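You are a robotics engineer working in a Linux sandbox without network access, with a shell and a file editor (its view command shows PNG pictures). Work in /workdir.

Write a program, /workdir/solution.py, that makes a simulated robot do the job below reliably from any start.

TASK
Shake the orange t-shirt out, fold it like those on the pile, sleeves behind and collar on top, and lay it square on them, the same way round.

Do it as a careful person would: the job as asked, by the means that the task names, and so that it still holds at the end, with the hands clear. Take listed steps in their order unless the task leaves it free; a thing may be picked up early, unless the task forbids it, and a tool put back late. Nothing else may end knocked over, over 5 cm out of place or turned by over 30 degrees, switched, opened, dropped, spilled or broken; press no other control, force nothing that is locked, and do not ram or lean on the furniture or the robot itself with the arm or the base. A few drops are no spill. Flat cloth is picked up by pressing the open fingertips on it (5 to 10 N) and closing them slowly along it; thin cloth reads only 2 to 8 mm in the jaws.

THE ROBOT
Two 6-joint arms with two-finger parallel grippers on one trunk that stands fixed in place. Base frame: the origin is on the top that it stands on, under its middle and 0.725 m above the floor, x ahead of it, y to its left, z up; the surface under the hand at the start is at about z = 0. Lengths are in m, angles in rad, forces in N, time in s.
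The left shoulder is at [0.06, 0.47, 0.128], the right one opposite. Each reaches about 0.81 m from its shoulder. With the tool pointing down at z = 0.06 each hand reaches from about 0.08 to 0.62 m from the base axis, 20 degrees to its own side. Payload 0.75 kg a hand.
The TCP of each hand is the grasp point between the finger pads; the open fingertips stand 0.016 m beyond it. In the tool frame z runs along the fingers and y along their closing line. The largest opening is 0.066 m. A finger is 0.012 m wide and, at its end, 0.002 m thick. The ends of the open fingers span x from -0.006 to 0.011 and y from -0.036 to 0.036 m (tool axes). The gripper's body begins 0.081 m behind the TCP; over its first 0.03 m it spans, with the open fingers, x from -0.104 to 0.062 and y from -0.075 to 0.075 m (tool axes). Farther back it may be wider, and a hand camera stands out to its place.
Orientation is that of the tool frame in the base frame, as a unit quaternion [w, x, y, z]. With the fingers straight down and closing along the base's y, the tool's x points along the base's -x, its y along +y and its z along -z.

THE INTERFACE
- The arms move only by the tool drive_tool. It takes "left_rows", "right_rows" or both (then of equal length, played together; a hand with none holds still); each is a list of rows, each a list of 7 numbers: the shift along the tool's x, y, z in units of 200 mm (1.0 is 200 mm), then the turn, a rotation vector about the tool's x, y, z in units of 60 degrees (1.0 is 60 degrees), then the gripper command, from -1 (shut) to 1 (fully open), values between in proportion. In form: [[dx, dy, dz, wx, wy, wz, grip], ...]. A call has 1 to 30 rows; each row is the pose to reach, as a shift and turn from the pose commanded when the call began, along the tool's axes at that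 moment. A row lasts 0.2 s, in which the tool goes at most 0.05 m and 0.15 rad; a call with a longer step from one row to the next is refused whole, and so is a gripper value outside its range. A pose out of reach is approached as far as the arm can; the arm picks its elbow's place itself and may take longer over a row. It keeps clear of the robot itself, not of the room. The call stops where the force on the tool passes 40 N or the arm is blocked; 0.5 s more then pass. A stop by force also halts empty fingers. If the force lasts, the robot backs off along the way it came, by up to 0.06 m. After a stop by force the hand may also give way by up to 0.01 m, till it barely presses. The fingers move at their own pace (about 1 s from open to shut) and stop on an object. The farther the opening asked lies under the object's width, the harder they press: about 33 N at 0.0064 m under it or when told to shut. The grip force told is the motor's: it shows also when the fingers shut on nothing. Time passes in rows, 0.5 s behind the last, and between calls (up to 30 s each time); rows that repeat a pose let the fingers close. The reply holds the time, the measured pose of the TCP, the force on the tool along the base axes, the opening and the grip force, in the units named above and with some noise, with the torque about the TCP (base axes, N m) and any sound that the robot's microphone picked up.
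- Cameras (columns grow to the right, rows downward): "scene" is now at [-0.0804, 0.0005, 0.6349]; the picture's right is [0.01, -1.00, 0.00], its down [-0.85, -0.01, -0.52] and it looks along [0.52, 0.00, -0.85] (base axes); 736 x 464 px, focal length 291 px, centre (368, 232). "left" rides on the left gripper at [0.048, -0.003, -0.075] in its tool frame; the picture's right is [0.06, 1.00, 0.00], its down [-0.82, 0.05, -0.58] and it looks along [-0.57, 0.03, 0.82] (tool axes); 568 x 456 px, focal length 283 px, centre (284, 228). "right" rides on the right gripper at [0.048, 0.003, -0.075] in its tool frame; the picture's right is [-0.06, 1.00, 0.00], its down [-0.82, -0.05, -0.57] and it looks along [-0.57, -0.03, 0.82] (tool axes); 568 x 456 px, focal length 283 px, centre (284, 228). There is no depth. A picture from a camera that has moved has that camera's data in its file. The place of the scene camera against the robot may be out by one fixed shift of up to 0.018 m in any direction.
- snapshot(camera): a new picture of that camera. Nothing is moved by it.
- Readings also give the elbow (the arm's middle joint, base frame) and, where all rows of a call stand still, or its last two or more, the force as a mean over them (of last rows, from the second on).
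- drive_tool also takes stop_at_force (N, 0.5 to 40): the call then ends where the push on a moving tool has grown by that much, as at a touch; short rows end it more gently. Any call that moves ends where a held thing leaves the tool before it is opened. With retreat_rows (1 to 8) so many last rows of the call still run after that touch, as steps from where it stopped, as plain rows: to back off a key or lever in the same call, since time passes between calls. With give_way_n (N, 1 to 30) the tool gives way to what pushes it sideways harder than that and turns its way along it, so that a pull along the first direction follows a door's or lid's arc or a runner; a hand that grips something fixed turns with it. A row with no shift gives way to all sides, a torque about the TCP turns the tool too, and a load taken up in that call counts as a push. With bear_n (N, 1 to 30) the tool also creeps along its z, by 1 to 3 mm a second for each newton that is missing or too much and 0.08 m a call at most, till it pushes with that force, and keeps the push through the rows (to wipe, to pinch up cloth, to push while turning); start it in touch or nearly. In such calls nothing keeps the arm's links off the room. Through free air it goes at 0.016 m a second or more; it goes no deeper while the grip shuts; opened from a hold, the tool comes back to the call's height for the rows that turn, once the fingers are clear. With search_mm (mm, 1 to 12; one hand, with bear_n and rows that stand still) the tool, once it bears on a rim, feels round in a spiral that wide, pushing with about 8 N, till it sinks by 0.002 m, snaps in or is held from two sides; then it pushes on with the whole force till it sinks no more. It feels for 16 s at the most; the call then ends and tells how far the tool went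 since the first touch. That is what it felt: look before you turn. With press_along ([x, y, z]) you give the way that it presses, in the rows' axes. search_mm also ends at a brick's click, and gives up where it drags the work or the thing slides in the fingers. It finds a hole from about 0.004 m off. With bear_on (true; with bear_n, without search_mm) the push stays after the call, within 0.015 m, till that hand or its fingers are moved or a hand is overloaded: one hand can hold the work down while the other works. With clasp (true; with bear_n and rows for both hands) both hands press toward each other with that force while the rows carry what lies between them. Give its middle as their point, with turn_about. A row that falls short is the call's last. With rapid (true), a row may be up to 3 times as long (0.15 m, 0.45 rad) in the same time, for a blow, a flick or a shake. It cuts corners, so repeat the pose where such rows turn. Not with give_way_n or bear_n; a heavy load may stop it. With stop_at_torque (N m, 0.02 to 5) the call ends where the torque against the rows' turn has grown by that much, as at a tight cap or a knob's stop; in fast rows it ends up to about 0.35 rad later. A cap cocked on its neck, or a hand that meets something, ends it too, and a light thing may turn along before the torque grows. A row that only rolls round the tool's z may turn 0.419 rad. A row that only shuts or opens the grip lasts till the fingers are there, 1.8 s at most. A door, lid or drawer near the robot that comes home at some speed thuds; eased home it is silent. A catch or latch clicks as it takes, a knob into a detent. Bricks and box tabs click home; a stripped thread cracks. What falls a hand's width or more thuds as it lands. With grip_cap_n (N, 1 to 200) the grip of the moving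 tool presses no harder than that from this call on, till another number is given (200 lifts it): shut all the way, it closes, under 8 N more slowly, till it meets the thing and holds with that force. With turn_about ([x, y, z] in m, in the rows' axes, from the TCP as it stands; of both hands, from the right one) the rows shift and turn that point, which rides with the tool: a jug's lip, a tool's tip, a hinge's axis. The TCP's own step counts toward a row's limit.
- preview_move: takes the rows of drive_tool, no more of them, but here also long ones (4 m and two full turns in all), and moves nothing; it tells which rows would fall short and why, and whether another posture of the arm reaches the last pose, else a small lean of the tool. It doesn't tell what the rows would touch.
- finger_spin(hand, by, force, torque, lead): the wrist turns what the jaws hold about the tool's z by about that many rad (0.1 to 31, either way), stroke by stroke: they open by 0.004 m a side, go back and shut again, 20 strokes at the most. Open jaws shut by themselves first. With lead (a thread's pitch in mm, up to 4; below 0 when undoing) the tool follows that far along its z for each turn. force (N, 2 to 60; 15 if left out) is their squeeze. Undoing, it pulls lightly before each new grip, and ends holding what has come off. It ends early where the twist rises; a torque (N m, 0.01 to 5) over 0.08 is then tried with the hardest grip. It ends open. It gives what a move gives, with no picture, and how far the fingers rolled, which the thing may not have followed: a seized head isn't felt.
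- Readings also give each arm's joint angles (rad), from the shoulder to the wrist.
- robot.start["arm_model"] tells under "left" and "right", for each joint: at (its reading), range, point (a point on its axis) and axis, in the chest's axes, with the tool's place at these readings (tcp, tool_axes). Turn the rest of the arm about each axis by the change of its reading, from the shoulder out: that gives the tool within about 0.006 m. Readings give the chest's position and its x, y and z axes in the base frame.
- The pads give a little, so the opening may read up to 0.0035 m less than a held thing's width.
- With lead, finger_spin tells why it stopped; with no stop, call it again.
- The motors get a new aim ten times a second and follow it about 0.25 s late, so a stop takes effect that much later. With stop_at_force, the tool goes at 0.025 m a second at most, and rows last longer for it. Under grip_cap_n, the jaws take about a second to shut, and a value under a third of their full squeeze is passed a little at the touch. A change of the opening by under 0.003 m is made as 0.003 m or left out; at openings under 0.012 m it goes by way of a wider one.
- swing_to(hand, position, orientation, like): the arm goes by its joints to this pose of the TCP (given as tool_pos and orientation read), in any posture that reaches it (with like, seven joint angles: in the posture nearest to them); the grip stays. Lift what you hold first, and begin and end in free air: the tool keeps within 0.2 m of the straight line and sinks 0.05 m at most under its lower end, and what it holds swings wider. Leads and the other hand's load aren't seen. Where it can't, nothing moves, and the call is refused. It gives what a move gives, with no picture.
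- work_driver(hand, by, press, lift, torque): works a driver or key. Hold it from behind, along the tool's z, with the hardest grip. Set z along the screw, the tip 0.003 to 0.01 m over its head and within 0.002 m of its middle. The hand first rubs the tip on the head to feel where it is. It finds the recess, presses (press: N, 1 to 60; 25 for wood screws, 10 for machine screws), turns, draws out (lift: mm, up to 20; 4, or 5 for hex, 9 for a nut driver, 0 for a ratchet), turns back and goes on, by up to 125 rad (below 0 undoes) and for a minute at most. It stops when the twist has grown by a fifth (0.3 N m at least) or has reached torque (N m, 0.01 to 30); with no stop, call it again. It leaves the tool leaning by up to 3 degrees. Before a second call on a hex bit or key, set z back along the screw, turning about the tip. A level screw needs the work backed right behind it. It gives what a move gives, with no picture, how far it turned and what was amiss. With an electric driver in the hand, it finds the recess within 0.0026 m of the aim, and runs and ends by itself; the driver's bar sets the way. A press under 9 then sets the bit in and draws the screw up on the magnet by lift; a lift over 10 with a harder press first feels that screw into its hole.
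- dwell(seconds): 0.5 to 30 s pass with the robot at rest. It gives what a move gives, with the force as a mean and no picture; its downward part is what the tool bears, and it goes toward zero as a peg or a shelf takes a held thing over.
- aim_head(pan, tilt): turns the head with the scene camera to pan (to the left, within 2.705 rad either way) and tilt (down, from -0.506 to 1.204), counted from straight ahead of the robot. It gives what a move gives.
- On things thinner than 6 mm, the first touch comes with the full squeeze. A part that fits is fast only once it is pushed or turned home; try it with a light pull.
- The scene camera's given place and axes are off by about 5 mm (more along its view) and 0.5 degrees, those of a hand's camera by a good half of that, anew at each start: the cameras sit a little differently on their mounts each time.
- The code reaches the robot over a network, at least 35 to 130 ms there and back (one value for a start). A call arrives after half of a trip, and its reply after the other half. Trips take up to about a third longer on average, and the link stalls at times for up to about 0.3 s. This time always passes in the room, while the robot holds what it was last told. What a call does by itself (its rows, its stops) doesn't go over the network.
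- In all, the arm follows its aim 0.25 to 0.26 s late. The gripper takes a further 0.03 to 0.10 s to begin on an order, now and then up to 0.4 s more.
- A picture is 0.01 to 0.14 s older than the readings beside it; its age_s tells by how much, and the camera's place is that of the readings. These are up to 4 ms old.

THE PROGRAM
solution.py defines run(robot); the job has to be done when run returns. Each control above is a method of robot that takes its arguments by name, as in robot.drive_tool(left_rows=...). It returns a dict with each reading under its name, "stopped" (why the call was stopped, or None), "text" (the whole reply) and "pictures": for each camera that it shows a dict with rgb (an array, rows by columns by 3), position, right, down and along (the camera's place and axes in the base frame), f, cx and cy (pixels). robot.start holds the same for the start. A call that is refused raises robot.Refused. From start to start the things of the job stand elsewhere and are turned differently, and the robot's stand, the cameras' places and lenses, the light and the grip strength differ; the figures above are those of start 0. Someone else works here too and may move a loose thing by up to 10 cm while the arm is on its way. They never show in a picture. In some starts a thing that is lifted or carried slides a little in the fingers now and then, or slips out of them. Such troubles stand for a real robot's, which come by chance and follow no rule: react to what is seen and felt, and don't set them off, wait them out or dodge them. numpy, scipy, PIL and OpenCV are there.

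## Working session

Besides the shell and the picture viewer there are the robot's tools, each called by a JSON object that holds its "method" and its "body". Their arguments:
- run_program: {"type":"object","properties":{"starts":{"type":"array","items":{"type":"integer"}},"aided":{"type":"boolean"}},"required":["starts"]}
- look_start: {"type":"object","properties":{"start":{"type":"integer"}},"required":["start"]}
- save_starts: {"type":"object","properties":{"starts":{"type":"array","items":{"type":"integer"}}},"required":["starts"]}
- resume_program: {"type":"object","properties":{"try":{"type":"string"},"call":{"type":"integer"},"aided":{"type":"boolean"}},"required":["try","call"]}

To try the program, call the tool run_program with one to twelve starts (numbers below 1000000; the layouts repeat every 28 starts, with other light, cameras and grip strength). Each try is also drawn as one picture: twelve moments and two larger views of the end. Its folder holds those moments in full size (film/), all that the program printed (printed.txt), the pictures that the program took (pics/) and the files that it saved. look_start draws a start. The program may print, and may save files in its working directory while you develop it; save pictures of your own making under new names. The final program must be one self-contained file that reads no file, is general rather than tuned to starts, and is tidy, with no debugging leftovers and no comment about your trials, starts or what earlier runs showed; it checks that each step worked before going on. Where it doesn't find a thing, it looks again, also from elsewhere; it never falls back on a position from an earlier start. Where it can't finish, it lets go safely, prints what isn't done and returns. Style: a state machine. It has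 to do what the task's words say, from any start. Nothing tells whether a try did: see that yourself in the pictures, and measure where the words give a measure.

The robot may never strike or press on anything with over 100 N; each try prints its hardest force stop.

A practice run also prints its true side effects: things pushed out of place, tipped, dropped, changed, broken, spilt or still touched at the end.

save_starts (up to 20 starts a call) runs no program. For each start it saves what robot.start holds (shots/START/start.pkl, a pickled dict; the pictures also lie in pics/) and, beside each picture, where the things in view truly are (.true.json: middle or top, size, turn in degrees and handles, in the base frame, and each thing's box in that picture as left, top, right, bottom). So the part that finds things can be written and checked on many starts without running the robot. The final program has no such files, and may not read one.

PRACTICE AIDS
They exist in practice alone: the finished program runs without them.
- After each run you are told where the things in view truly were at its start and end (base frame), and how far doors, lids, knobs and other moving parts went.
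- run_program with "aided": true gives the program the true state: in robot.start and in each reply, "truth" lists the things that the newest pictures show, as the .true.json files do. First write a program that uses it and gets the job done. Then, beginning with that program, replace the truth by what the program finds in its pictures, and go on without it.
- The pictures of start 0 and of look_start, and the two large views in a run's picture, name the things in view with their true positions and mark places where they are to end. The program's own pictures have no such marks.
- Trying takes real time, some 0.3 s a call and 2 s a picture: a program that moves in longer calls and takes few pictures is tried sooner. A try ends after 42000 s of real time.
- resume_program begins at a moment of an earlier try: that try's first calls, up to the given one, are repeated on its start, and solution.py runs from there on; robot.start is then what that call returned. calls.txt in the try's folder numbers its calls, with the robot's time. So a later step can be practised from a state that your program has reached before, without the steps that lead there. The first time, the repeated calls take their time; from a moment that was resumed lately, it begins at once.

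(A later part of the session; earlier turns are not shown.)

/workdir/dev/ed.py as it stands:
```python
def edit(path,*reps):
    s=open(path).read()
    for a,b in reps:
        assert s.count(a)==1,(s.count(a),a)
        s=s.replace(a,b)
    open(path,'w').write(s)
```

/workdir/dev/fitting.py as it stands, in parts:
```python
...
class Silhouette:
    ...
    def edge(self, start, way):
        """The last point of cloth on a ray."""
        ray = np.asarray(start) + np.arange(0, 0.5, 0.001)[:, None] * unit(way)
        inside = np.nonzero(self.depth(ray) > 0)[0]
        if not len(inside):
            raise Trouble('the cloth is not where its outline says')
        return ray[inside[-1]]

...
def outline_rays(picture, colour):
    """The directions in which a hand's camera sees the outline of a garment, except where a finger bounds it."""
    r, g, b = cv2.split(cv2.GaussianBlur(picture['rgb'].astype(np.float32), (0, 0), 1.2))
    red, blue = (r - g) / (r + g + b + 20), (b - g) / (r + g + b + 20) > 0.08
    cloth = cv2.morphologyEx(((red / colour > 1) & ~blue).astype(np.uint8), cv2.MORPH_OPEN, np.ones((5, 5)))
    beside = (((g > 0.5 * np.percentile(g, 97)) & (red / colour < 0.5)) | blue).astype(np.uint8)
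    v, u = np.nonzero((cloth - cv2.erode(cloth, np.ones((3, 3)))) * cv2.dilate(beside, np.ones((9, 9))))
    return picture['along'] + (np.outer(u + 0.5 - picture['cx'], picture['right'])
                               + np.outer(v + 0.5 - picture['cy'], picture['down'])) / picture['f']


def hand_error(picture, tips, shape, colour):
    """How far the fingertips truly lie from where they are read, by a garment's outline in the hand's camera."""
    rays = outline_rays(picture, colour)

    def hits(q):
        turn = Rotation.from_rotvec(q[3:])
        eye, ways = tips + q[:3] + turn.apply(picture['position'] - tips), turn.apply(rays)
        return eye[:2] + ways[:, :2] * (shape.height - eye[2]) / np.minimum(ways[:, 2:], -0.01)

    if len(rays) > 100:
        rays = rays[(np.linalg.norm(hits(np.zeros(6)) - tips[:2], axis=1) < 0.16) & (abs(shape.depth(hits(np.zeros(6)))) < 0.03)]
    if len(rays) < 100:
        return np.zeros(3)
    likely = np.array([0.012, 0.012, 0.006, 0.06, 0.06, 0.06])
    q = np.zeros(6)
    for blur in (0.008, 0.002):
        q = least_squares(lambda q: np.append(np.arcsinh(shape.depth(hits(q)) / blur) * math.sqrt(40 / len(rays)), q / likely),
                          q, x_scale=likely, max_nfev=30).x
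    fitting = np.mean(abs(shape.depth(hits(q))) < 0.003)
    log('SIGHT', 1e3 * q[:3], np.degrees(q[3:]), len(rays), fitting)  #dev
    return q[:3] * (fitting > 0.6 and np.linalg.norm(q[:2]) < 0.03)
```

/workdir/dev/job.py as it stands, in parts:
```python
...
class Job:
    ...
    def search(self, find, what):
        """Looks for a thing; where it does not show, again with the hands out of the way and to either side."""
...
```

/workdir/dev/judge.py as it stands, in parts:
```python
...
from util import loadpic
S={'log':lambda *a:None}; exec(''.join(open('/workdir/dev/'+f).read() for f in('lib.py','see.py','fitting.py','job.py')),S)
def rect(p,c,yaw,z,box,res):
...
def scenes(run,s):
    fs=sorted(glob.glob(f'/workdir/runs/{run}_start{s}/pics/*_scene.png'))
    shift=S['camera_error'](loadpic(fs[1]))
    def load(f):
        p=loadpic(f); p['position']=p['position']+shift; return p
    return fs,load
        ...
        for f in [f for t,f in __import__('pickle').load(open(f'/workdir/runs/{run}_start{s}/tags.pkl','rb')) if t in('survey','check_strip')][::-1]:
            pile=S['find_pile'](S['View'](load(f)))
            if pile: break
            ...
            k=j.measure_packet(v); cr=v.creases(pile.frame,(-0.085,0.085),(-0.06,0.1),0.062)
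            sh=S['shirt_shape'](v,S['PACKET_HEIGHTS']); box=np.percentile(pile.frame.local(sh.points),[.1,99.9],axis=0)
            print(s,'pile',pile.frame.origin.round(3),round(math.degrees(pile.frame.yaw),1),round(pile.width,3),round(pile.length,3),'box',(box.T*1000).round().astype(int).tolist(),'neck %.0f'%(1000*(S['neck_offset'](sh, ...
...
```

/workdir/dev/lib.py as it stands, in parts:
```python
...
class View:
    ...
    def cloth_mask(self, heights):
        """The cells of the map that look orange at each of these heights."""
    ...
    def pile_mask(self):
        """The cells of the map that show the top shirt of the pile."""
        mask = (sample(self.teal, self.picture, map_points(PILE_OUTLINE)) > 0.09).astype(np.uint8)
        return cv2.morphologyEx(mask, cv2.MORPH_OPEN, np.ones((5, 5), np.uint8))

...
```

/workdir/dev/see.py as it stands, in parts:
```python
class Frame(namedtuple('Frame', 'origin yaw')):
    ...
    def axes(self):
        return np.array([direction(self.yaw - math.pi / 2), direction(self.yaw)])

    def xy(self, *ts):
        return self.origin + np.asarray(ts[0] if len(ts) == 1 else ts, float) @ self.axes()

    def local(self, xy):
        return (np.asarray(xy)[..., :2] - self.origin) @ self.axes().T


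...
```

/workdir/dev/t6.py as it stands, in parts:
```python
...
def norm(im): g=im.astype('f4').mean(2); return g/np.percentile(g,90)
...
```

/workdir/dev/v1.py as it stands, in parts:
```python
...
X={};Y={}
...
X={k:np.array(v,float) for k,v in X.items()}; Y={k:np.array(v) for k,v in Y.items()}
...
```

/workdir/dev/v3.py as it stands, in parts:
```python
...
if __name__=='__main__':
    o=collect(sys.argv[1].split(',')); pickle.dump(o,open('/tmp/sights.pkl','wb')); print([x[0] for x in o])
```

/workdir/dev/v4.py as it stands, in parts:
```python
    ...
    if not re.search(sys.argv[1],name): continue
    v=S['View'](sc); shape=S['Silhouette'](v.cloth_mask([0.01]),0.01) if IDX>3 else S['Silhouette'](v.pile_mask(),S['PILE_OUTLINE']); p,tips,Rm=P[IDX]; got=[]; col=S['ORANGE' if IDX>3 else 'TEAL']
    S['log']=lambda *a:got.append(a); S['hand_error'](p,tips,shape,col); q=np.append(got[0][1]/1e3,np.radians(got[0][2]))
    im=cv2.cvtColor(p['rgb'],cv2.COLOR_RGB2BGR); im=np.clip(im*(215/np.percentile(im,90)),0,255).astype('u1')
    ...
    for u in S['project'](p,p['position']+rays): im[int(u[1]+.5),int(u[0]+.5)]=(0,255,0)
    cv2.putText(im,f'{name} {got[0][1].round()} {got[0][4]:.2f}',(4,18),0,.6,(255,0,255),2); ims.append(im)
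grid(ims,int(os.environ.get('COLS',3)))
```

View /workdir/dev/o.png

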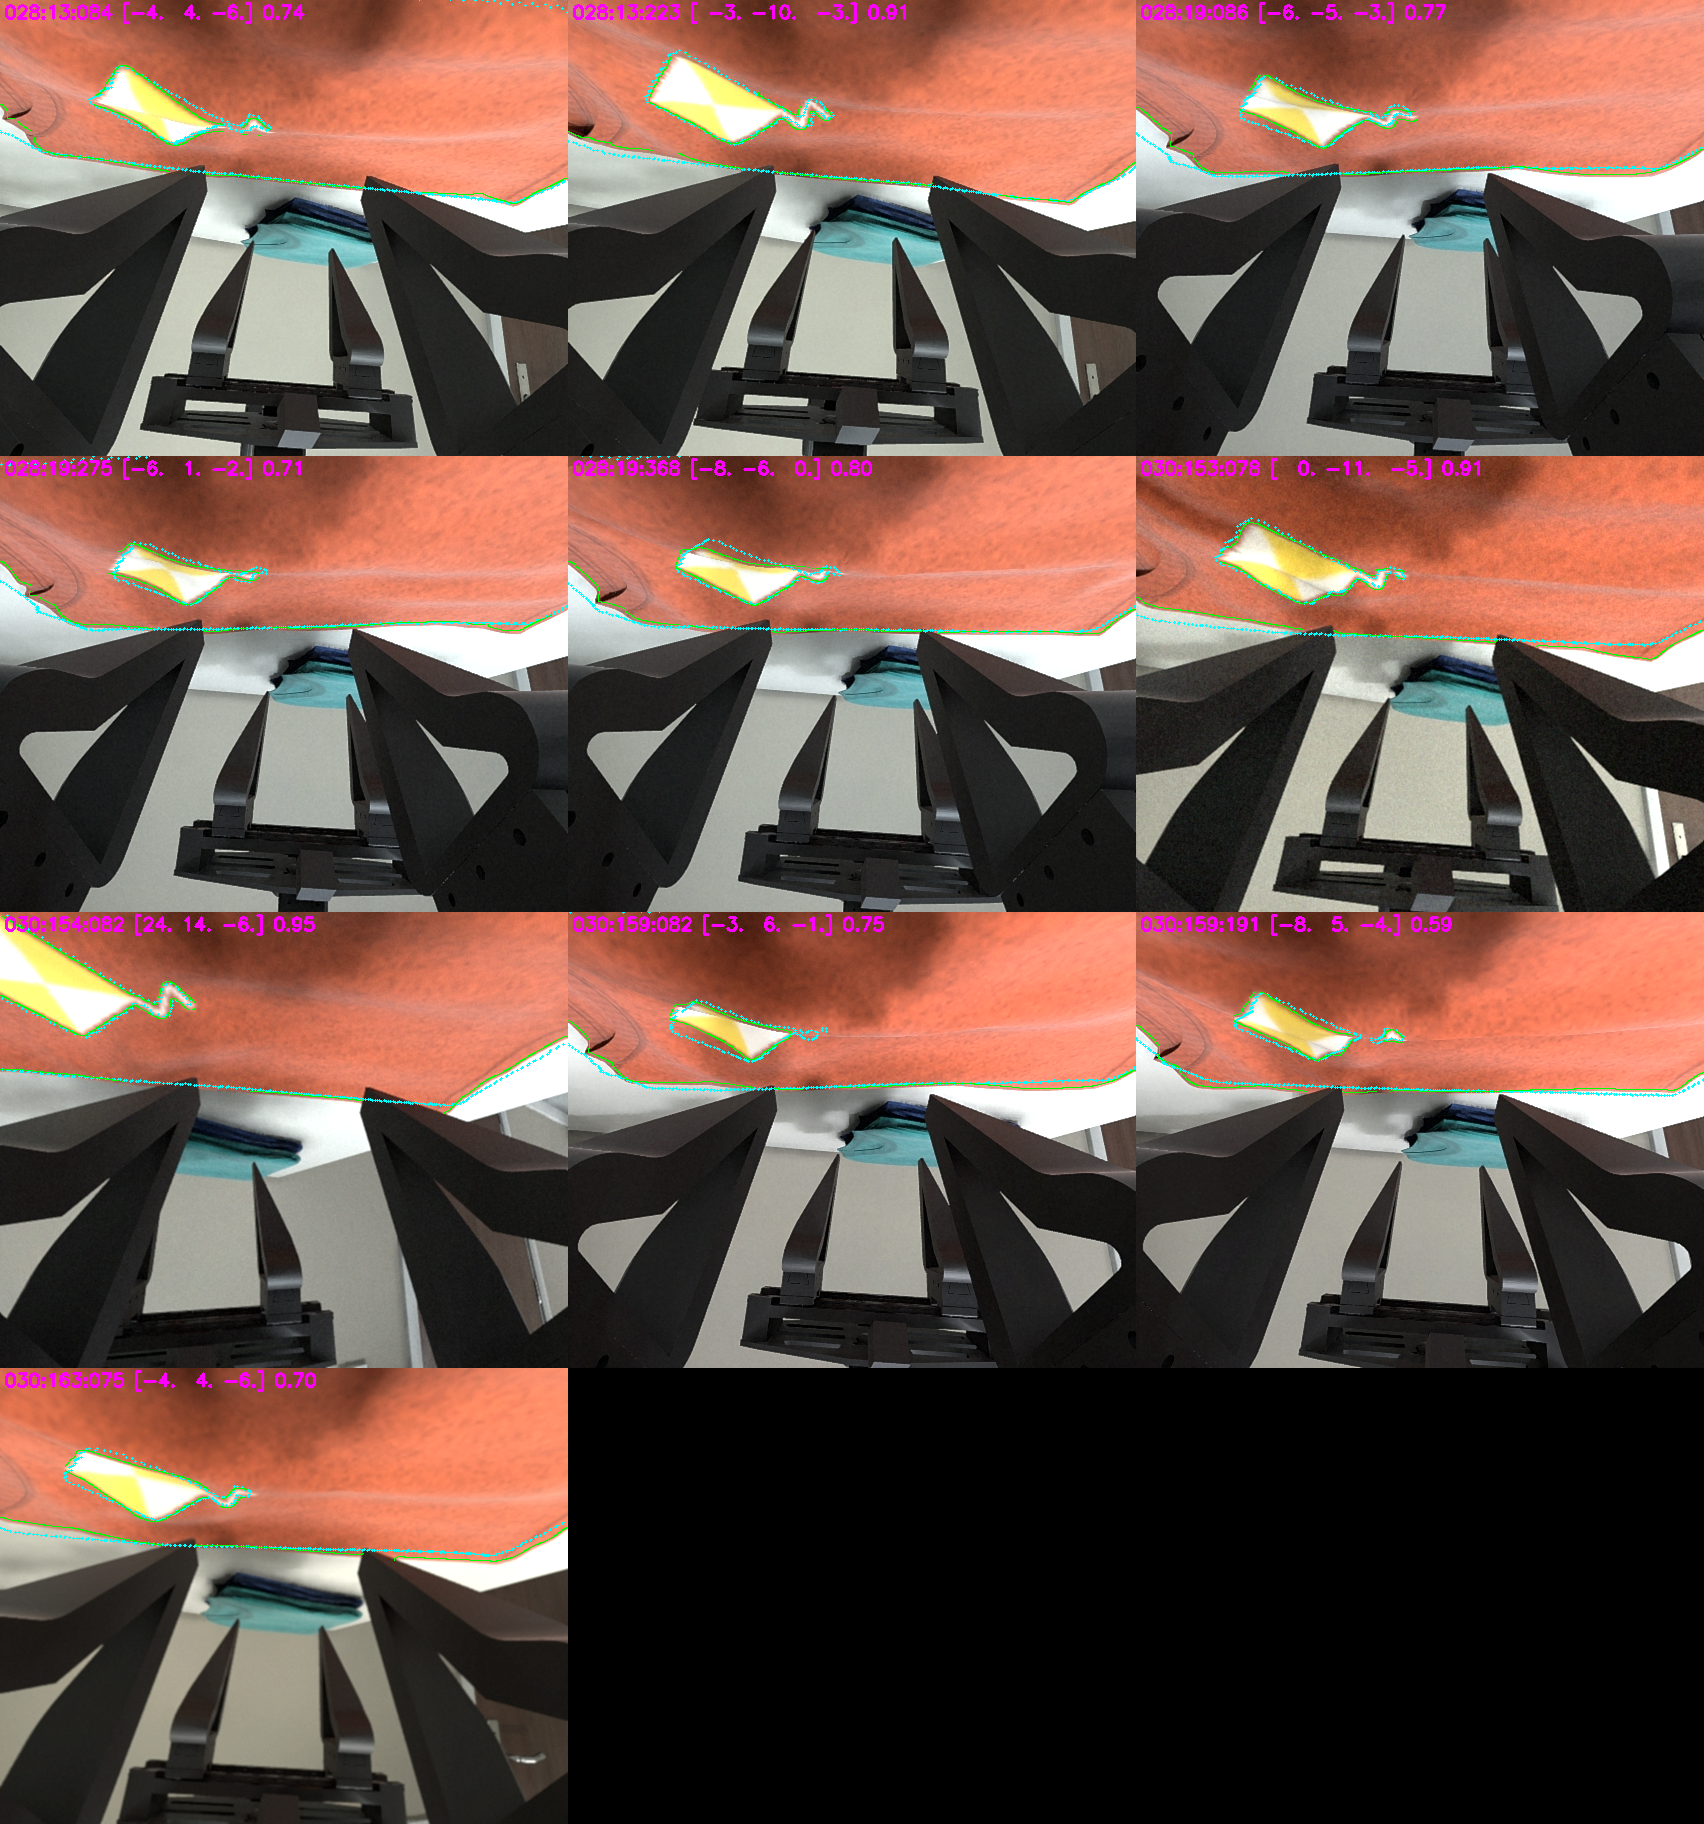

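```bash
cd /workdir/dev; cat > v5.py <<'E'
import pickle
from judge import *
O=pickle.load(open('/tmp/sights.pkl','rb')); last={}
for name,sc,P in O: last[tuple(name.split(':')[:2])]=(sc,P)
rows=[]
for (run,s),(sc,P) in last.items():
    fs,load=scenes(run,int(s)); v=S['View'](sc); pile=S['find_pile'](v)
    if not pile: continue
    shape=S['Silhouette'](v.pile_mask(),S['PILE_OUTLINE']); A=pile.frame.axes(); G=[]
    for p,tips,Rm in P[:4]:
        e=S['hand_error'](p,tips,shape,S['TEAL']); G.append([*(1e3*A@e[:2]),1e3*e[2]])
    G=np.array(G); e=S['View'](load(fs[-1])); sh=S['shirt_shape'](e,S['PACKET_HEIGHTS'])
    try:
        ts=np.linspace(-.055,.055,9); far=[pile.frame.local(sh.edge(pile.frame.xy(t,0),A[1]))[1] for t in ts]
        ss=np.array([-.07,0,.08]); sides=np.array([[pile.frame.local(sh.edge(pile.frame.xy(0,s_),k*A[0]))[0] for k in(-1,1)] for s_ in ss])*1e3
    except Exception as x: continue
    slant=np.polyfit(ts,far,1)[0]*100
    rows.append([slant,G[1,1]-G[0,1],G[3,1]-G[2,1],G[1,2]-G[0,2],G[3,2]-G[2,2],pile.frame.origin[1]*1e3,*np.diff(sides)[:,0],sides[0].mean()-sides[2].mean(),np.mean(far)*1e3,G[[0,2],1].mean(),G[[1,3],1].mean(),int(run)])
    print(run,s,np.round(rows[-1][:-1]).astype(int).tolist(),G.round().astype(int).tolist())
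r=np.array(rows); np.set_printoptions(precision=2,suppress=True,linewidth=200); print('slant ds1 ds2 dz1 dz2 py wn wm wf lean far Ls Rs run'); print(r.mean(0)); print(r.std(0)); print(np.corrcoef(r.T)[[0,9,10]])
E
python3 v5.py
```

```text
028 12 [18, -8, 4, -2, 1, -72, 177, 185, 165, -1, 120, -11, -13] [[-20, -12, 14], [-2, -20, 12], [2, -10, -1], [0, -6, 0]]
028 13 [2, 1, 7, -13, 1, -61, 203, 194, 179, -14, 119, -2, 2] [[-8, -3, 19], [8, -2, 6], [1, -2, -3], [7, 6, -1]]
028 14 [-2, -18, -11, -1, 2, -132, 192, 214, 186, -3, 122, 5, -10] [[-6, 3, 11], [10, -15, 10], [3, 7, -1], [10, -4, 1]]
028 15 [-5, 4, 4, -7, -1, -131, 189, 188, 167, 2, 113, -5, -1] [[-10, -9, 18], [18, -5, 11], [9, -1, 2], [15, 3, 1]]
028 16 [6, 0, 16, 2, 2, -128, 192, 186, 164, 11, 112, -7, 2] [[-12, -3, 6], [10, -2, 9], [2, -10, -2], [6, 5, 1]]
028 18 [13, -15, 6, 12, 1, -129, 202, 190, 171, 13, 113, 0, -4] [[-3, 6, -2], [6, -9, 9], [-9, -5, 0], [6, 1, 1]]
028 19 [-4, 14, 13, -9, -2, -60, 176, 188, 161, -6, 118, -11, 3] [[-8, -17, 18], [-2, -2, 9], [6, -6, 3], [2, 7, 1]]
028 20 [1, -1, 8, -3, 0, -130, 192, 178, 166, -11, 116, -7, -3] [[-10, -10, 14], [-1, -11, 11], [6, -4, 0], [1, 5, 0]]
028 22 [-6, 10, 9, -7, 0, -133, 206, 194, 182, 0, 117, -15, -6] [[-8, -19, 15], [13, -9, 9], [6, -11, 1], [8, -2, 1]]
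029 3 [11, -21, 1, 8, 4, -129, 194, 200, 177, 2, 114, 3, -7] [[-8, 7, 3], [7, -15, 11], [2, 0, -2], [7, 1, 2]]
029 8 [-1, 2, 7, -6, 0, -134, 190, 194, 162, 0, 112, -10, -6] [[-11, -14, 16], [5, -12, 10], [3, -6, 2], [5, 1, 1]]
029 12 [0, -3, 6, -5, 0, -95, 171, 183, 171, 4, 114, -12, -10] [[-11, -13, 12], [-2, -16, 7], [0, -11, -1], [0, -4, -1]]
029 13 [0, -3, 6, -10, 2, -61, 191, 181, 171, -6, 115, -1, 0] [[-10, -4, 19], [4, -7, 9], [3, 1, -1], [5, 7, 1]]
029 17 [9, -17, 2, 6, 4, -126, 194, 193, 171, 15, 110, 4, -4] [[-4, 6, 4], [5, -11, 10], [1, 2, -2], [4, 4, 1]]
029 19 [-9, 14, 13, -8, -1, -60, 181, 170, 166, -19, 110, -10, 4] [[-7, -15, 18], [-1, -1, 9], [6, -5, 2], [2, 8, 1]]
029 21 [-2, 12, 11, -9, 1, -57, 202, 186, 162, -7, 114, -5, 7] [[-10, -9, 18], [4, 3, 8], [7, 0, 1], [3, 11, 2]]
029 23 [-3, 4, 10, -4, 0, -130, 194, 192, 176, -6, 117, -4, 3] [[-11, -9, 17], [12, -5, 13], [5, 0, 2], [9, 10, 2]]
029 24 [-1, 5, 8, -5, 1, -61, 195, 181, 170, -7, 116, -8, -2] [[-8, -14, 15], [2, -9, 10], [8, -3, 1], [8, 6, 2]]
029 25 [-5, 10, 5, -11, 0, -58, 199, 199, 172, 0, 114, -7, 0] [[-8, -11, 17], [6, -2, 6], [10, -2, 1], [7, 2, 1]]
029 26 [6, -1, 5, -2, 1, -132, 198, 194, 174, 1, 115, -3, -1] [[-8, -6, 13], [8, -8, 12], [4, -1, 0], [7, 5, 1]]
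029 27 [2, 2, 9, -2, 0, -129, 186, 201, 174, -2, 116, -5, 0] [[-9, -8, 15], [-3, -6, 13], [7, -3, 1], [2, 6, 0]]
030 152 [0, -6, 6, -6, 1, -101, 189, 184, 174, -2, 113, -14, -14] [[-7, -16, 15], [7, -22, 8], [3, -12, 0], [8, -7, 1]]
030 153 [1, 1, 6, -13, 2, -58, 192, 187, 161, 7, 117, -2, 1] [[-13, -6, 20], [4, -5, 7], [4, 1, -1], [1, 7, 1]]
030 154 [-3, -14, -9, -4, 3, -130, 195, 201, 176, 4, 118, 3, -8] [[-4, -1, 14], [10, -15, 10], [4, 8, -2], [10, -1, 1]]
030 155 [-9, 5, 4, -10, 0, -129, 193, 189, 173, -5, 112, -6, -2] [[-12, -10, 17], [12, -5, 7], [6, -2, 2], [6, 2, 2]]
030 156 [14, -5, 15, 3, -7, -129, 178, 166, 148, 7, 104, -6, -1] [[-11, 1, 5], [9, -5, 9], [-1, -12, 2], [16, 2, -5]]
030 157 [5, -14, 2, 4, 3, -130, 186, 196, 167, -5, 112, 1, -5] [[-11, 3, 6], [6, -12, 10], [1, 0, -2], [5, 1, 1]]
030 158 [21, -16, 4, 13, -4, -127, 183, 177, 162, 9, 107, 3, -2] [[-7, 8, -3], [8, -7, 10], [-10, -2, -1], [16, 3, -5]]
030 159 [4, 8, 12, -7, -1, -58, 177, 173, 169, -7, 118, -7, 3] [[-8, -12, 18], [-4, -4, 12], [5, -2, 2], [1, 10, 1]]
030 160 [-5, 1, 8, -4, -1, -130, 188, 199, 161, -12, 112, -6, -1] [[-11, -10, 14], [1, -8, 10], [4, -2, 0], [3, 6, 0]]
030 161 [-5, 13, 12, -10, 0, -55, 194, 174, 163, -8, 115, 1, 13] [[-6, -4, 18], [8, 10, 9], [8, 5, 1], [8, 17, 2]]
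030 162 [-5, 5, 9, -6, 0, -128, 203, 196, 171, -5, 115, -10, -3] [[-7, -15, 16], [11, -10, 10], [10, -6, 1], [8, 4, 2]]
030 163 [3, 4, 8, -7, -1, -130, 190, 182, 159, -9, 109, -7, -1] [[-11, -10, 17], [11, -6, 10], [11, -3, 2], [6, 4, 1]]
slant ds1 ds2 dz1 dz2 py wn wm wf lean far Ls Rs run
[   1.55   -0.84    6.55   -3.64    0.34 -104.63  190.67  188.33  168.82   -1.74  114.23   -4.85   -2.     29.09]
[ 7.33  9.87  5.63  6.48  2.02 32.42  8.46 10.09  7.43  7.66  3.63  5.33  5.46  0.79]
[[ 1.   -0.65 -0.06  0.76 -0.07 -0.19 -0.25 -0.19 -0.25  0.56 -0.28  0.34 -0.29 -0.03]
 [ 0.56 -0.56 -0.22  0.6   0.09 -0.38  0.02  0.13 -0.06  1.   -0.24  0.31 -0.31 -0.04]
 [-0.28  0.06 -0.34 -0.38  0.48  0.29  0.19  0.47  0.61 -0.24  1.    0.   -0.12 -0.42]]
```

```bash
cd /workdir/dev; sed -i "s/{got\[0\]\[1\].round()} {got\[0\]\[4\]:.2f}/{got[0][1].round()} {got[0][2].round()} {got[0][4]:.2f}/" v4.py; I=0 COLS=4 python3 v4.py '030:158|030:156|030:155|030:161:0'; cp o.png o1.png;  I=2 COLS=4 python3 v4.py '030:158|030:156|030:155|030:161:0'; cp o.png o2.png; I=1 COLS=4 python3 v4.py '030:158|030:156|030:155|030:161:0'; cp o.png o3.png;  I=3 COLS=4 python3 v4.py '030:158|030:156|030:155|030:161:0'; python3 -c "
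import cv2,numpy as np
cv2.imwrite('o.png',cv2.resize(np.vstack([cv2.imread(f) for f in('o1.png','o2.png','o3.png','o.png')]),None,fx=.8,fy=.8,interpolation=cv2.INTER_AREA))"
```

```text
(no output)
```

View /workdir/dev/o.png

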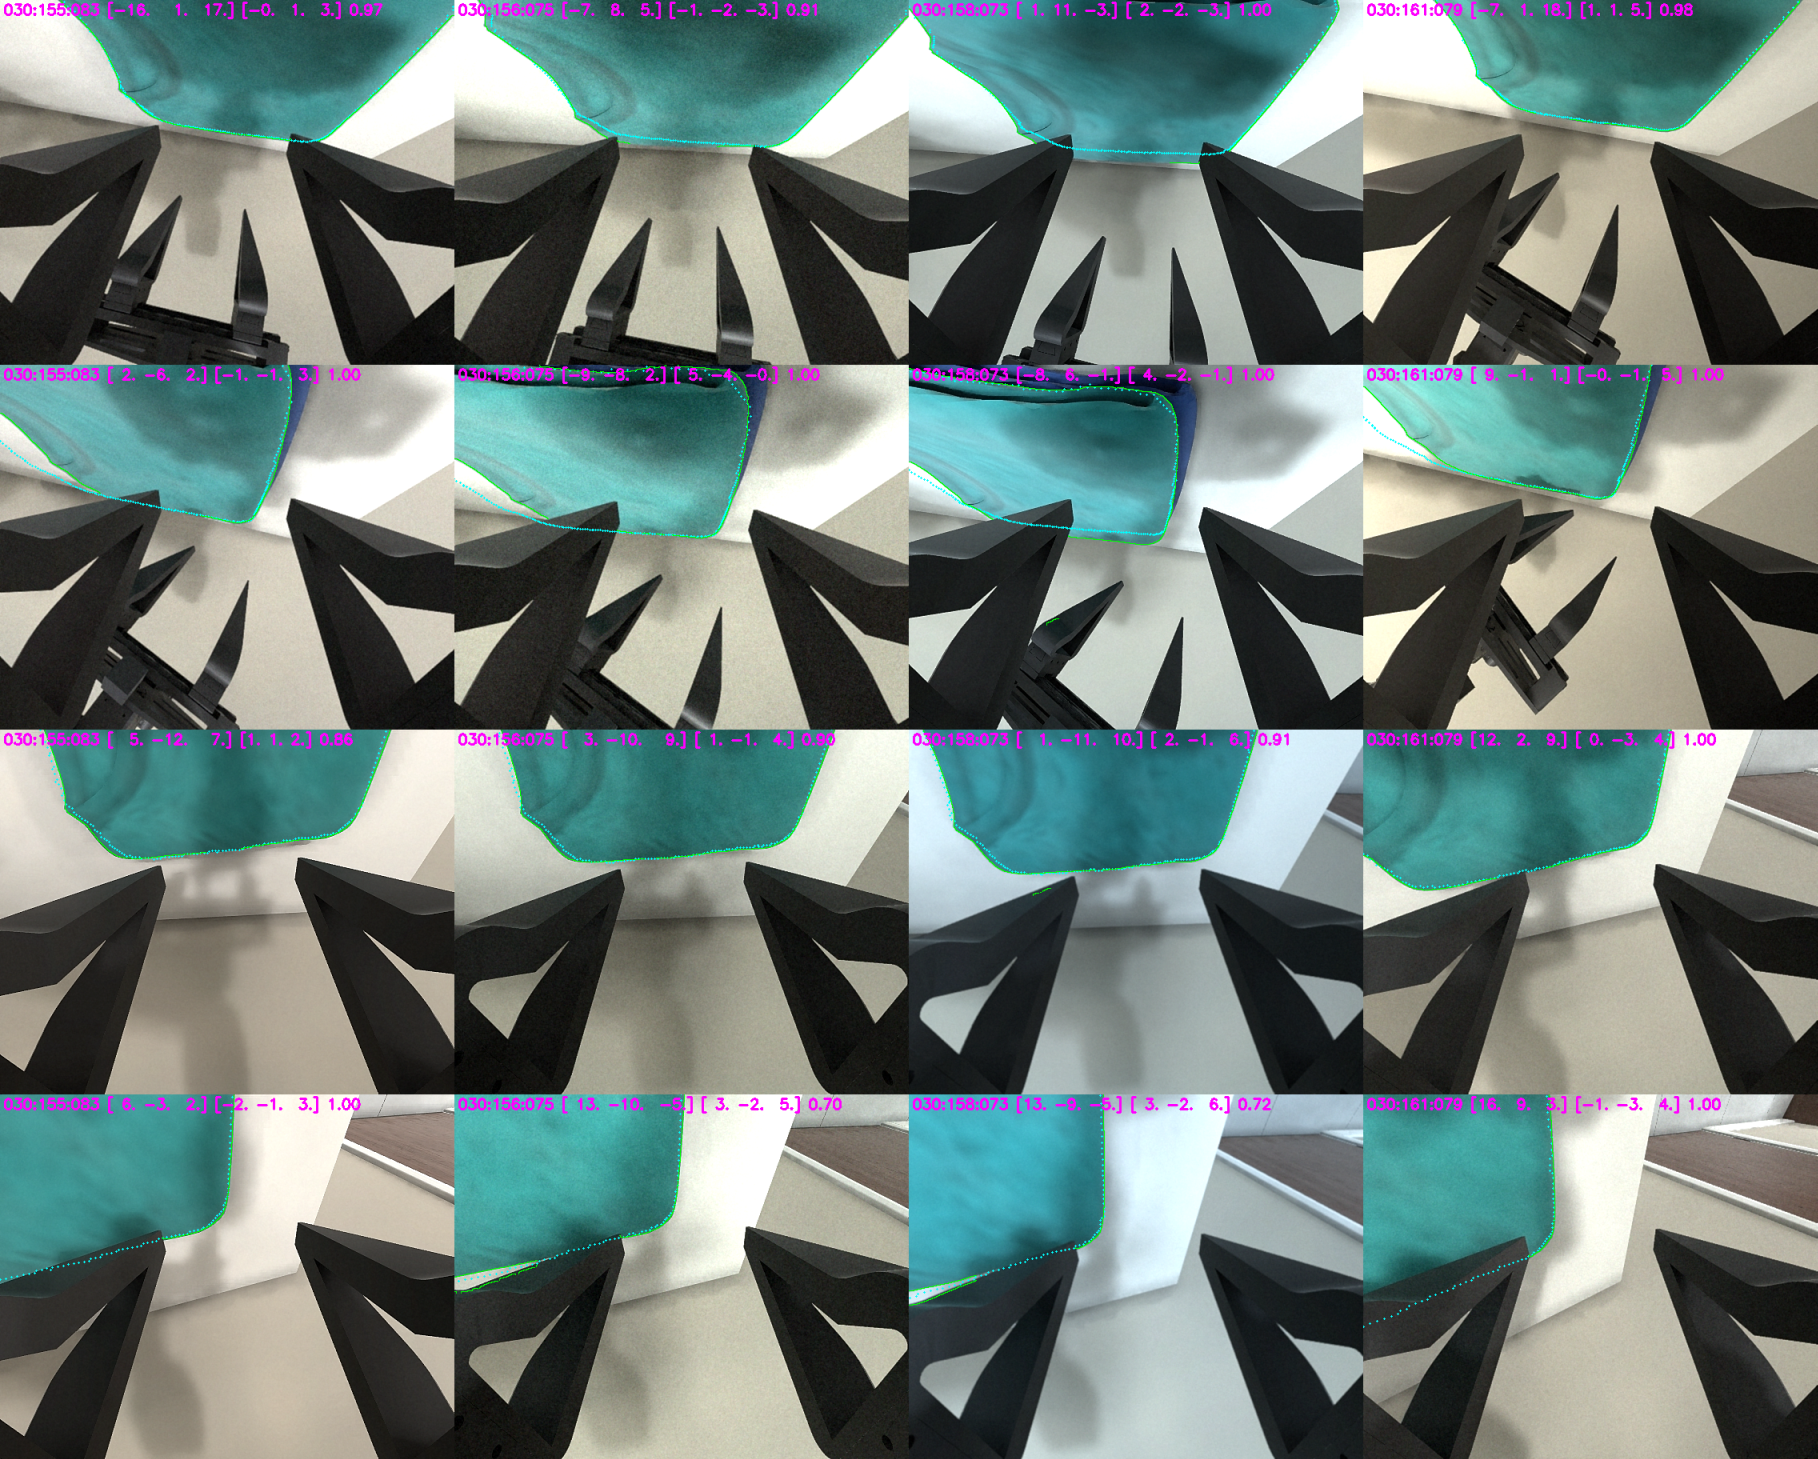

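```bash
cd /workdir/dev; cat >> v5.py <<'E'
np.save('/tmp/v5.npy',r)
E
python3 v5.py >/dev/null; grep -n "pile_errors =" job_028.py job_029.py; python3 - <<'E'
import numpy as np
r=np.load('/tmp/v5.npy'); N='slant ds1 ds2 dz1 dz2 py wn wm wf lean far Ls Rs run'.split(); X=dict(zip(N,r.T)); X['new']=(X['run']==30)*1.
for y,ks in(('slant',['ds1','ds2']),('slant',['dz1']),('slant',['dz1','ds2']),('slant',['dz1','ds1','ds2']),('lean',['ds1','ds2']),('lean',['dz1']),('lean',['dz1','ds1','ds2']),('far',['dz1','Ls','Rs','new'])):
    A=np.column_stack([np.ones(len(r))]+[X[k] for k in ks]); c=np.linalg.lstsq(A,X[y],rcond=None)[0]; e=X[y]-A@c; se=np.sqrt(np.diag(np.linalg.inv(A.T@A))*e.var()*len(e)/(len(e)-len(c)))
    print(y,ks,c.round(2),se.round(2),'res %.1f of %.1f'%(e.std(),X[y].std()))
E
```

```text
job_028.py:91:        self.pile_errors = None     # how far ahead of its reading each hand truly is on its way over the pile
job_028.py:442:        self.pile_errors = {h: way * np.mean([errors[h] @ way for errors in sightings]) for h in HANDS}
job_029.py:89:        self.pile_errors = None     # how far ahead of its reading each hand truly is on its way over the pile
job_029.py:442:        self.pile_errors = {h: way * np.mean([errors[h] @ way for errors in sightings]) for h in HANDS}
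slant ['ds1', 'ds2'] [-5.31 -0.85  0.94] [1.42 0.1  0.18] res 4.0 of 7.3
slant ['dz1'] [4.66 0.86] [0.99 0.13] res 4.8 of 7.3
slant ['dz1', 'ds2'] [3.85 0.88 0.14] [1.36 0.14 0.16] res 4.7 of 7.3
slant ['dz1', 'ds1', 'ds2'] [-3.74  0.18 -0.71  0.82] [2.41 0.23 0.2  0.23] res 3.9 of 7.3
lean ['ds1', 'ds2'] [-4.82 -0.59  0.4 ] [2.19 0.16 0.27] res 6.1 of 7.7
lean ['dz1'] [0.84 0.71] [1.26 0.17] res 6.1 of 7.7
lean ['dz1', 'ds1', 'ds2'] [-1.2   0.42 -0.27  0.12] [3.67 0.34 0.3  0.35] res 6.0 of 7.7
far ['dz1', 'Ls', 'Rs', 'new'] [114.57  -0.4    0.28  -0.27  -2.64] [0.85 0.1  0.12 0.11 1.09] res 2.8 of 3.6
```

```bash
cd /workdir/dev; cat > v6.py <<'E'
import sys; sys.argv=['','028,029,030']
from v1 import *
a=math.radians(45); P=np.array([[math.sin(a),-math.cos(a),0],[math.cos(a),math.sin(a),0],[0,0,1]])
G=np.array([[np.append(P@g[:3],P@g[3:6]) for g in np.array(D['G'])] for D in rows]); new=X['new']
Z=dict(ds1=G[:,1,1]-G[:,0,1],ds2=G[:,3,1]-G[:,2,1],dz1=G[:,1,2]-G[:,0,2],Lt1=G[:,0,0],Rt1=G[:,1,0],Lt2=G[:,2,0],Rt2=G[:,3,0],s1=G[:,:2,1].mean(1),s2=G[:,2:,1].mean(1),
  lev=new*(G[:,[1,3],2]-G[:,[0,2],2]).mean(1),tcorr=new*G[:,:,0].mean(1),sneck=X['sneck'],Ltilt=X['Ltilt'],Rtilt=X['Rtilt'],Ls=X['Ls'],Rs=X['Rs'],Lt=X['Lt'],Rt=X['Rt'],wmid=X['wmid'],
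  py=np.array([float(int(D['id'].split('start')[1])%28 in(1,5,6,7,10,11,13,19,21,24,25)) for D in rows]),new=new,Lyaw=G[:,2,5],Ryaw=G[:,3,5],syaw=X['syaw'])
Y['mid']=Y['mid']+Z['tcorr']; Y['neck']=Y['neck']+Z['tcorr']
def fit(y,ks):
    A=np.column_stack([np.ones(len(y))]+[Z[k] for k in ks]); H=A@np.linalg.pinv(A); c=np.linalg.pinv(A)@y; e=y-H@y; se=np.sqrt(np.diag(np.linalg.inv(A.T@A))*e.var()*len(e)/(len(e)-len(c)))
    return np.sqrt(np.mean((e/(1-np.diag(H)))**2)),' '.join('%s %.2f±%.2f'%x for x in zip(['c']+ks,c,se))
for k in('mid','neck','splay','near','far','fill'):
    y=Y[k]; print(k,'%.1f sd %.1f'%(y.mean(),y.std()))
    for base in (['ds1','ds2'],['ds1','ds2','lev','sneck','Rt2'],['ds1','ds2','dz1','lev','sneck','Rt2','py']): print('   %.1f %s'%fit(y,base))
    use=[]
    for _ in range(4): use.append(min((a for a in Z if a not in use),key=lambda a:fit(y,use+[a])[0]))
    print('  best %.1f %s'%fit(y,use))
print({k:(float(v.mean().round(1)),float(v.std().round(1))) for k,v in Z.items()})
E
python3 v6.py
```

```text
mid 1.9 sd 8.9
   7.8 c 0.40±1.87 ds1 -0.51±0.13 ds2 0.17±0.23
   7.4 c -4.15±2.60 ds1 -0.53±0.13 ds2 0.35±0.22 lev -0.10±0.59 sneck 0.22±0.16 Rt2 0.75±0.25
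   7.3 c 1.89±4.26 ds1 -0.13±0.27 ds2 0.08±0.30 dz1 0.36±0.38 lev -0.24±0.63 sneck 0.15±0.16 Rt2 0.54±0.27 py -5.33±3.12
  best 6.3 c 4.72±1.21 py -5.73±2.50 Rt 0.76±0.22 dz1 0.62±0.19 Ls -0.15±0.09
neck 2.7 sd 17.5
   16.2 c 3.37±3.83 ds1 -0.68±0.27 ds2 -0.23±0.47
   14.3 c 1.38±5.03 ds1 -0.79±0.25 ds2 0.12±0.42 lev 0.52±1.15 sneck 1.12±0.31 Rt2 0.80±0.49
   14.7 c 0.07±8.64 ds1 -0.90±0.55 ds2 0.27±0.61 dz1 -0.34±0.78 lev 0.78±1.28 sneck 1.06±0.33 Rt2 0.81±0.55 py -3.11±6.33
  best 13.1 c 4.89±2.92 py -2.71±5.47 Rt 1.22±0.45 sneck 1.03±0.30 ds1 -0.65±0.22
splay 0.7 sd 12.3
   12.6 c 2.97±2.96 ds1 -0.17±0.21 ds2 -0.39±0.37
   11.6 c 5.53±4.06 ds1 -0.26±0.20 ds2 -0.23±0.34 lev 0.61±0.92 sneck 0.90±0.25 Rt2 0.05±0.40
   11.7 c -1.82±6.86 ds1 -0.77±0.44 ds2 0.19±0.48 dz1 -0.69±0.62 lev 1.02±1.02 sneck 0.91±0.26 Rt2 0.27±0.43 py 2.22±5.02
  best 10.3 c -5.17±3.96 sneck 1.03±0.23 ds1 -0.52±0.13 Lt1 -1.05±0.41 s2 0.61±0.37
near 9.0 sd 5.0
   5.3 c 9.22±1.25 ds1 0.09±0.09 ds2 -0.02±0.15
   5.5 c 9.96±1.90 ds1 0.03±0.09 ds2 -0.00±0.16 lev -0.63±0.43 sneck 0.12±0.12 Rt2 -0.14±0.19
   5.5 c 6.14±3.18 ds1 -0.25±0.20 ds2 0.26±0.22 dz1 -0.48±0.29 lev -0.32±0.47 sneck 0.09±0.12 Rt2 -0.04±0.20 py -0.76±2.33
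  best 4.6 c -46.28±26.02 Lt1 -0.41±0.17 lev -0.89±0.36 wmid 0.31±0.15 tcorr -0.84±0.36
far 3.3 sd 6.4
   4.3 c 7.97±1.02 ds1 0.62±0.07 ds2 -0.65±0.13
   4.4 c 9.29±1.55 ds1 0.63±0.08 ds2 -0.71±0.13 lev 0.07±0.35 sneck -0.09±0.09 Rt2 -0.23±0.15
   4.0 c 2.74±2.34 ds1 0.16±0.15 ds2 -0.29±0.16 dz1 -0.74±0.21 lev 0.55±0.35 sneck -0.12±0.09 Rt2 -0.04±0.15 py -0.08±1.72
  best 3.4 c -0.70±0.97 dz1 -1.12±0.12 new -3.51±1.03 Ls 0.18±0.06 Ltilt 0.77±0.31
fill 895.4 sd 26.1
   26.4 c 891.88±6.27 ds1 -0.91±0.45 ds2 0.41±0.78
   27.6 c 885.64±9.82 ds1 -1.03±0.48 ds2 0.63±0.82 lev -2.11±2.24 sneck 0.05±0.60 Rt2 0.70±0.96
   28.4 c 882.16±16.78 ds1 -1.33±1.07 ds2 1.05±1.18 dz1 -0.97±1.52 lev -1.34±2.49 sneck -0.13±0.64 Rt2 0.71±1.06 py -9.55±12.30
  best 25.6 c 895.91±6.37 ds1 -1.69±0.50 Lt -1.16±0.63 Ls -0.87±0.47 Lyaw 1.52±1.84
{'ds1': (-1.0, 11.5), 'ds2': (6.2, 6.6), 'dz1': (-3.5, 6.5), 'Lt1': (-8.8, 3.9), 'Rt1': (5.0, 5.8), 'Lt2': (4.3, 4.2), 'Rt2': (5.6, 4.2), 's1': (-7.0, 4.8), 's2': (0.5, 4.4), 'lev': (-0.5, 1.7), 'tcorr': (0.7, 1.8), 'sneck': (-4.0, 6.4), 'Ltilt': (1.5, 2.2), 'Rtilt': (1.7, 1.4), 'Ls': (-0.1, 10.7), 'Rs': (3.9, 5.8), 'Lt': (5.5, 6.6), 'Rt': (1.7, 4.1), 'wmid': (167.6, 4.2), 'py': (0.3, 0.5), 'new': (0.3, 0.4), 'Lyaw': (2.6, 2.2), 'Ryaw': (1.1, 2.4), 'syaw': (63.3, 1.6)}
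```

```bash
cd /workdir/dev; cat > v7.py <<'E'
import pickle
from judge import *
O=pickle.load(open('/tmp/sights.pkl','rb'))
for name,sc,P in O:
    if not re.search('030:15[268]|029:19|030:160',name): continue
    out=[]
    for i in (2,3,4,5):
        p=P[i][0]; col=S['TEAL' if i<4 else 'ORANGE']; r,g,b=cv2.split(cv2.GaussianBlur(p['rgb'].astype(np.float32),(0,0),1.2))
        red=(r-g)/(r+g+b+20); cloth=(red/col>1); m=np.maximum(r,g)/np.percentile(g,97)
        fing=np.zeros_like(cloth); fing[215:260,:60]=1
        out.append('cloth %s finger %s'%(np.percentile(m[:150][cloth[:150]],[1,10,50]).round(2),np.percentile(m[fing],[50,95]).round(2)))
    print(name,*out,sep=' | ')
E
python3 v7.py
```

```text
029:19:087 | cloth [0.31 0.38 0.64] finger [0.12 0.26] | cloth [0.49 0.51 0.59] finger [0.2  0.58] | cloth [0.33 0.53 0.85] finger [0.13 0.24] | cloth [0.66 0.76 0.91] finger [0.27 0.83]
030:152:076 | cloth [0.29 0.35 0.64] finger [0.1  0.33] | cloth [0.51 0.54 0.64] finger [0.45 0.62] | cloth [0.45 0.61 0.87] finger [0.11 0.29] | cloth [0.63 0.69 0.82] finger [0.61 0.74]
030:152:165 | cloth [0.29 0.35 0.64] finger [0.12 0.34] | cloth [0.52 0.54 0.65] finger [0.41 0.63] | cloth [0.48 0.63 0.87] finger [0.11 0.29] | cloth [0.62 0.68 0.79] finger [0.52 0.72]
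030:156:075 | cloth [0.08 0.22 0.48] finger [0.29 0.56] | cloth [0.41 0.48 0.63] finger [0.47 0.78] | cloth [0.39 0.6  0.86] finger [0.25 0.55] | cloth [0.55 0.67 0.82] finger [0.45 0.63]
030:158:073 | cloth [0.07 0.19 0.47] finger [0.29 0.43] | cloth [0.44 0.51 0.69] finger [0.58 0.92] | cloth [0.32 0.45 0.75] finger [0.23 0.36] | cloth [0.56 0.62 0.73] finger [0.67 0.73]
030:160:087 | cloth [0.21 0.34 0.51] finger [0.11 0.35] | cloth [0.43 0.51 0.6 ] finger [0.52 0.58] | cloth [0.4  0.5  0.82] finger [0.1  0.31] | cloth [0.52 0.64 0.8 ] finger [0.78 0.81]
030:160:199 | cloth [0.25 0.35 0.55] finger [0.11 0.35] | cloth [0.43 0.52 0.6 ] finger [0.5  0.58] | cloth [0.39 0.49 0.83] finger [0.12 0.33] | cloth [0.51 0.65 0.82] finger [0.8  0.83]
```

```bash
cd /workdir/dev; python3 - <<'E'
from ed import edit
edit('fitting.py',
("""    red, blue = (r - g) / (r + g + b + 20), (b - g) / (r + g + b + 20) > 0.08
    cloth = cv2.morphologyEx(((red / colour > 1) & ~blue).astype(np.uint8), cv2.MORPH_OPEN, np.ones((5, 5)))
    beside = (((g > 0.5 * np.percentile(g, 97)) & (red / colour < 0.5)) | blue).astype(np.uint8)
""","""    red, blue, white = (r - g) / (r + g + b + 20), (b - g) / (r + g + b + 20) > 0.08, np.percentile(g, 97)
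    cloth = (red / colour > 1) & ~blue & (np.maximum(r, g) > 0.25 * white)
    cloth = cv2.morphologyEx(cloth.astype(np.uint8), cv2.MORPH_OPEN, np.ones((5, 5)))
    beside = (((g > 0.5 * white) & (red / colour < 0.5)) | blue).astype(np.uint8)
"""),
("fitting > 0.6 and np.linalg.norm(q[:2]) < 0.03","fitting > 0.5 and np.linalg.norm(q[:2]) < 0.04"))
E
cat > v8.py <<'E'
import pickle
from judge import *
S0={'log':lambda *a:None}; exec(''.join(open('/workdir/dev/'+f+'_030.py').read() for f in('lib','see','fitting','job')),S0)
O=pickle.load(open('/tmp/sights.pkl','rb')); allv=[]
for name,sc,P in O:
    v=S['View'](sc); pile=S['find_pile'](v)
    if not pile: continue
    sh=[S['Silhouette'](v.pile_mask(),S['PILE_OUTLINE']),S['Silhouette'](v.cloth_mask([.01]),.01)]; A=pile.frame.axes(); o=[]
    for T in (S0,S):
        o.append([1e3*A@T['hand_error'](P[i][0],P[i][1],sh[i//4],S['TEAL' if i<4 else 'ORANGE'])[:2] for i in(2,3,4,5)])
    o=np.array(o); allv.append(o)
    if abs(o[0]-o[1]).max()>1.5: print(name,o[0].round().astype(int).tolist(),o[1].round().astype(int).tolist())
a=np.array(allv); print(a.mean(0).round(1).tolist(),a.std(0).round(1).tolist(),sep='\n')
E
python3 v8.py
```

```text
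028:13:084 [[1, -1], [7, 0], [-6, 0], [3, 17]] [[1, 0], [5, 7], [-6, 0], [3, 17]]
028:13:223 [[1, -2], [7, 6], [5, -9], [2, 9]] [[1, -2], [4, 7], [5, -9], [2, 9]]
028:15:079 [[9, -1], [17, 3], [10, -9], [6, 9]] [[9, -1], [13, 3], [10, -9], [6, 9]]
028:15:246 [[9, -1], [15, 3], [10, -6], [7, 7]] [[5, -1], [13, 4], [10, -6], [7, 7]]
028:18:084 [[-10, -5], [10, 2], [12, 13], [3, 10]] [[-10, -5], [6, 2], [12, 13], [3, 10]]
030:156:075 [[-1, -12], [16, 2], [9, -7], [2, 11]] [[-1, -12], [7, 4], [9, -7], [2, 11]]
030:158:073 [[-10, -2], [16, 3], [9, 13], [0, 5]] [[-10, -2], [11, 5], [9, 13], [0, 5]]
030:159:191 [[5, -2], [1, 10], [0, 0], [-5, 12]] [[4, -2], [1, 10], [-9, -3], [-5, 12]]
[[[4.1, -2.0], [5.9, 4.0], [4.1, 2.7], [0.7, 5.2]], [[4.0, -2.0], [5.4, 4.2], [4.0, 2.6], [0.7, 5.2]]]
[[[4.4, 5.2], [4.0, 5.7], [4.9, 10.1], [4.5, 6.1]], [[4.4, 5.2], [3.3, 5.7], [5.2, 10.1], [4.5, 6.1]]]
```

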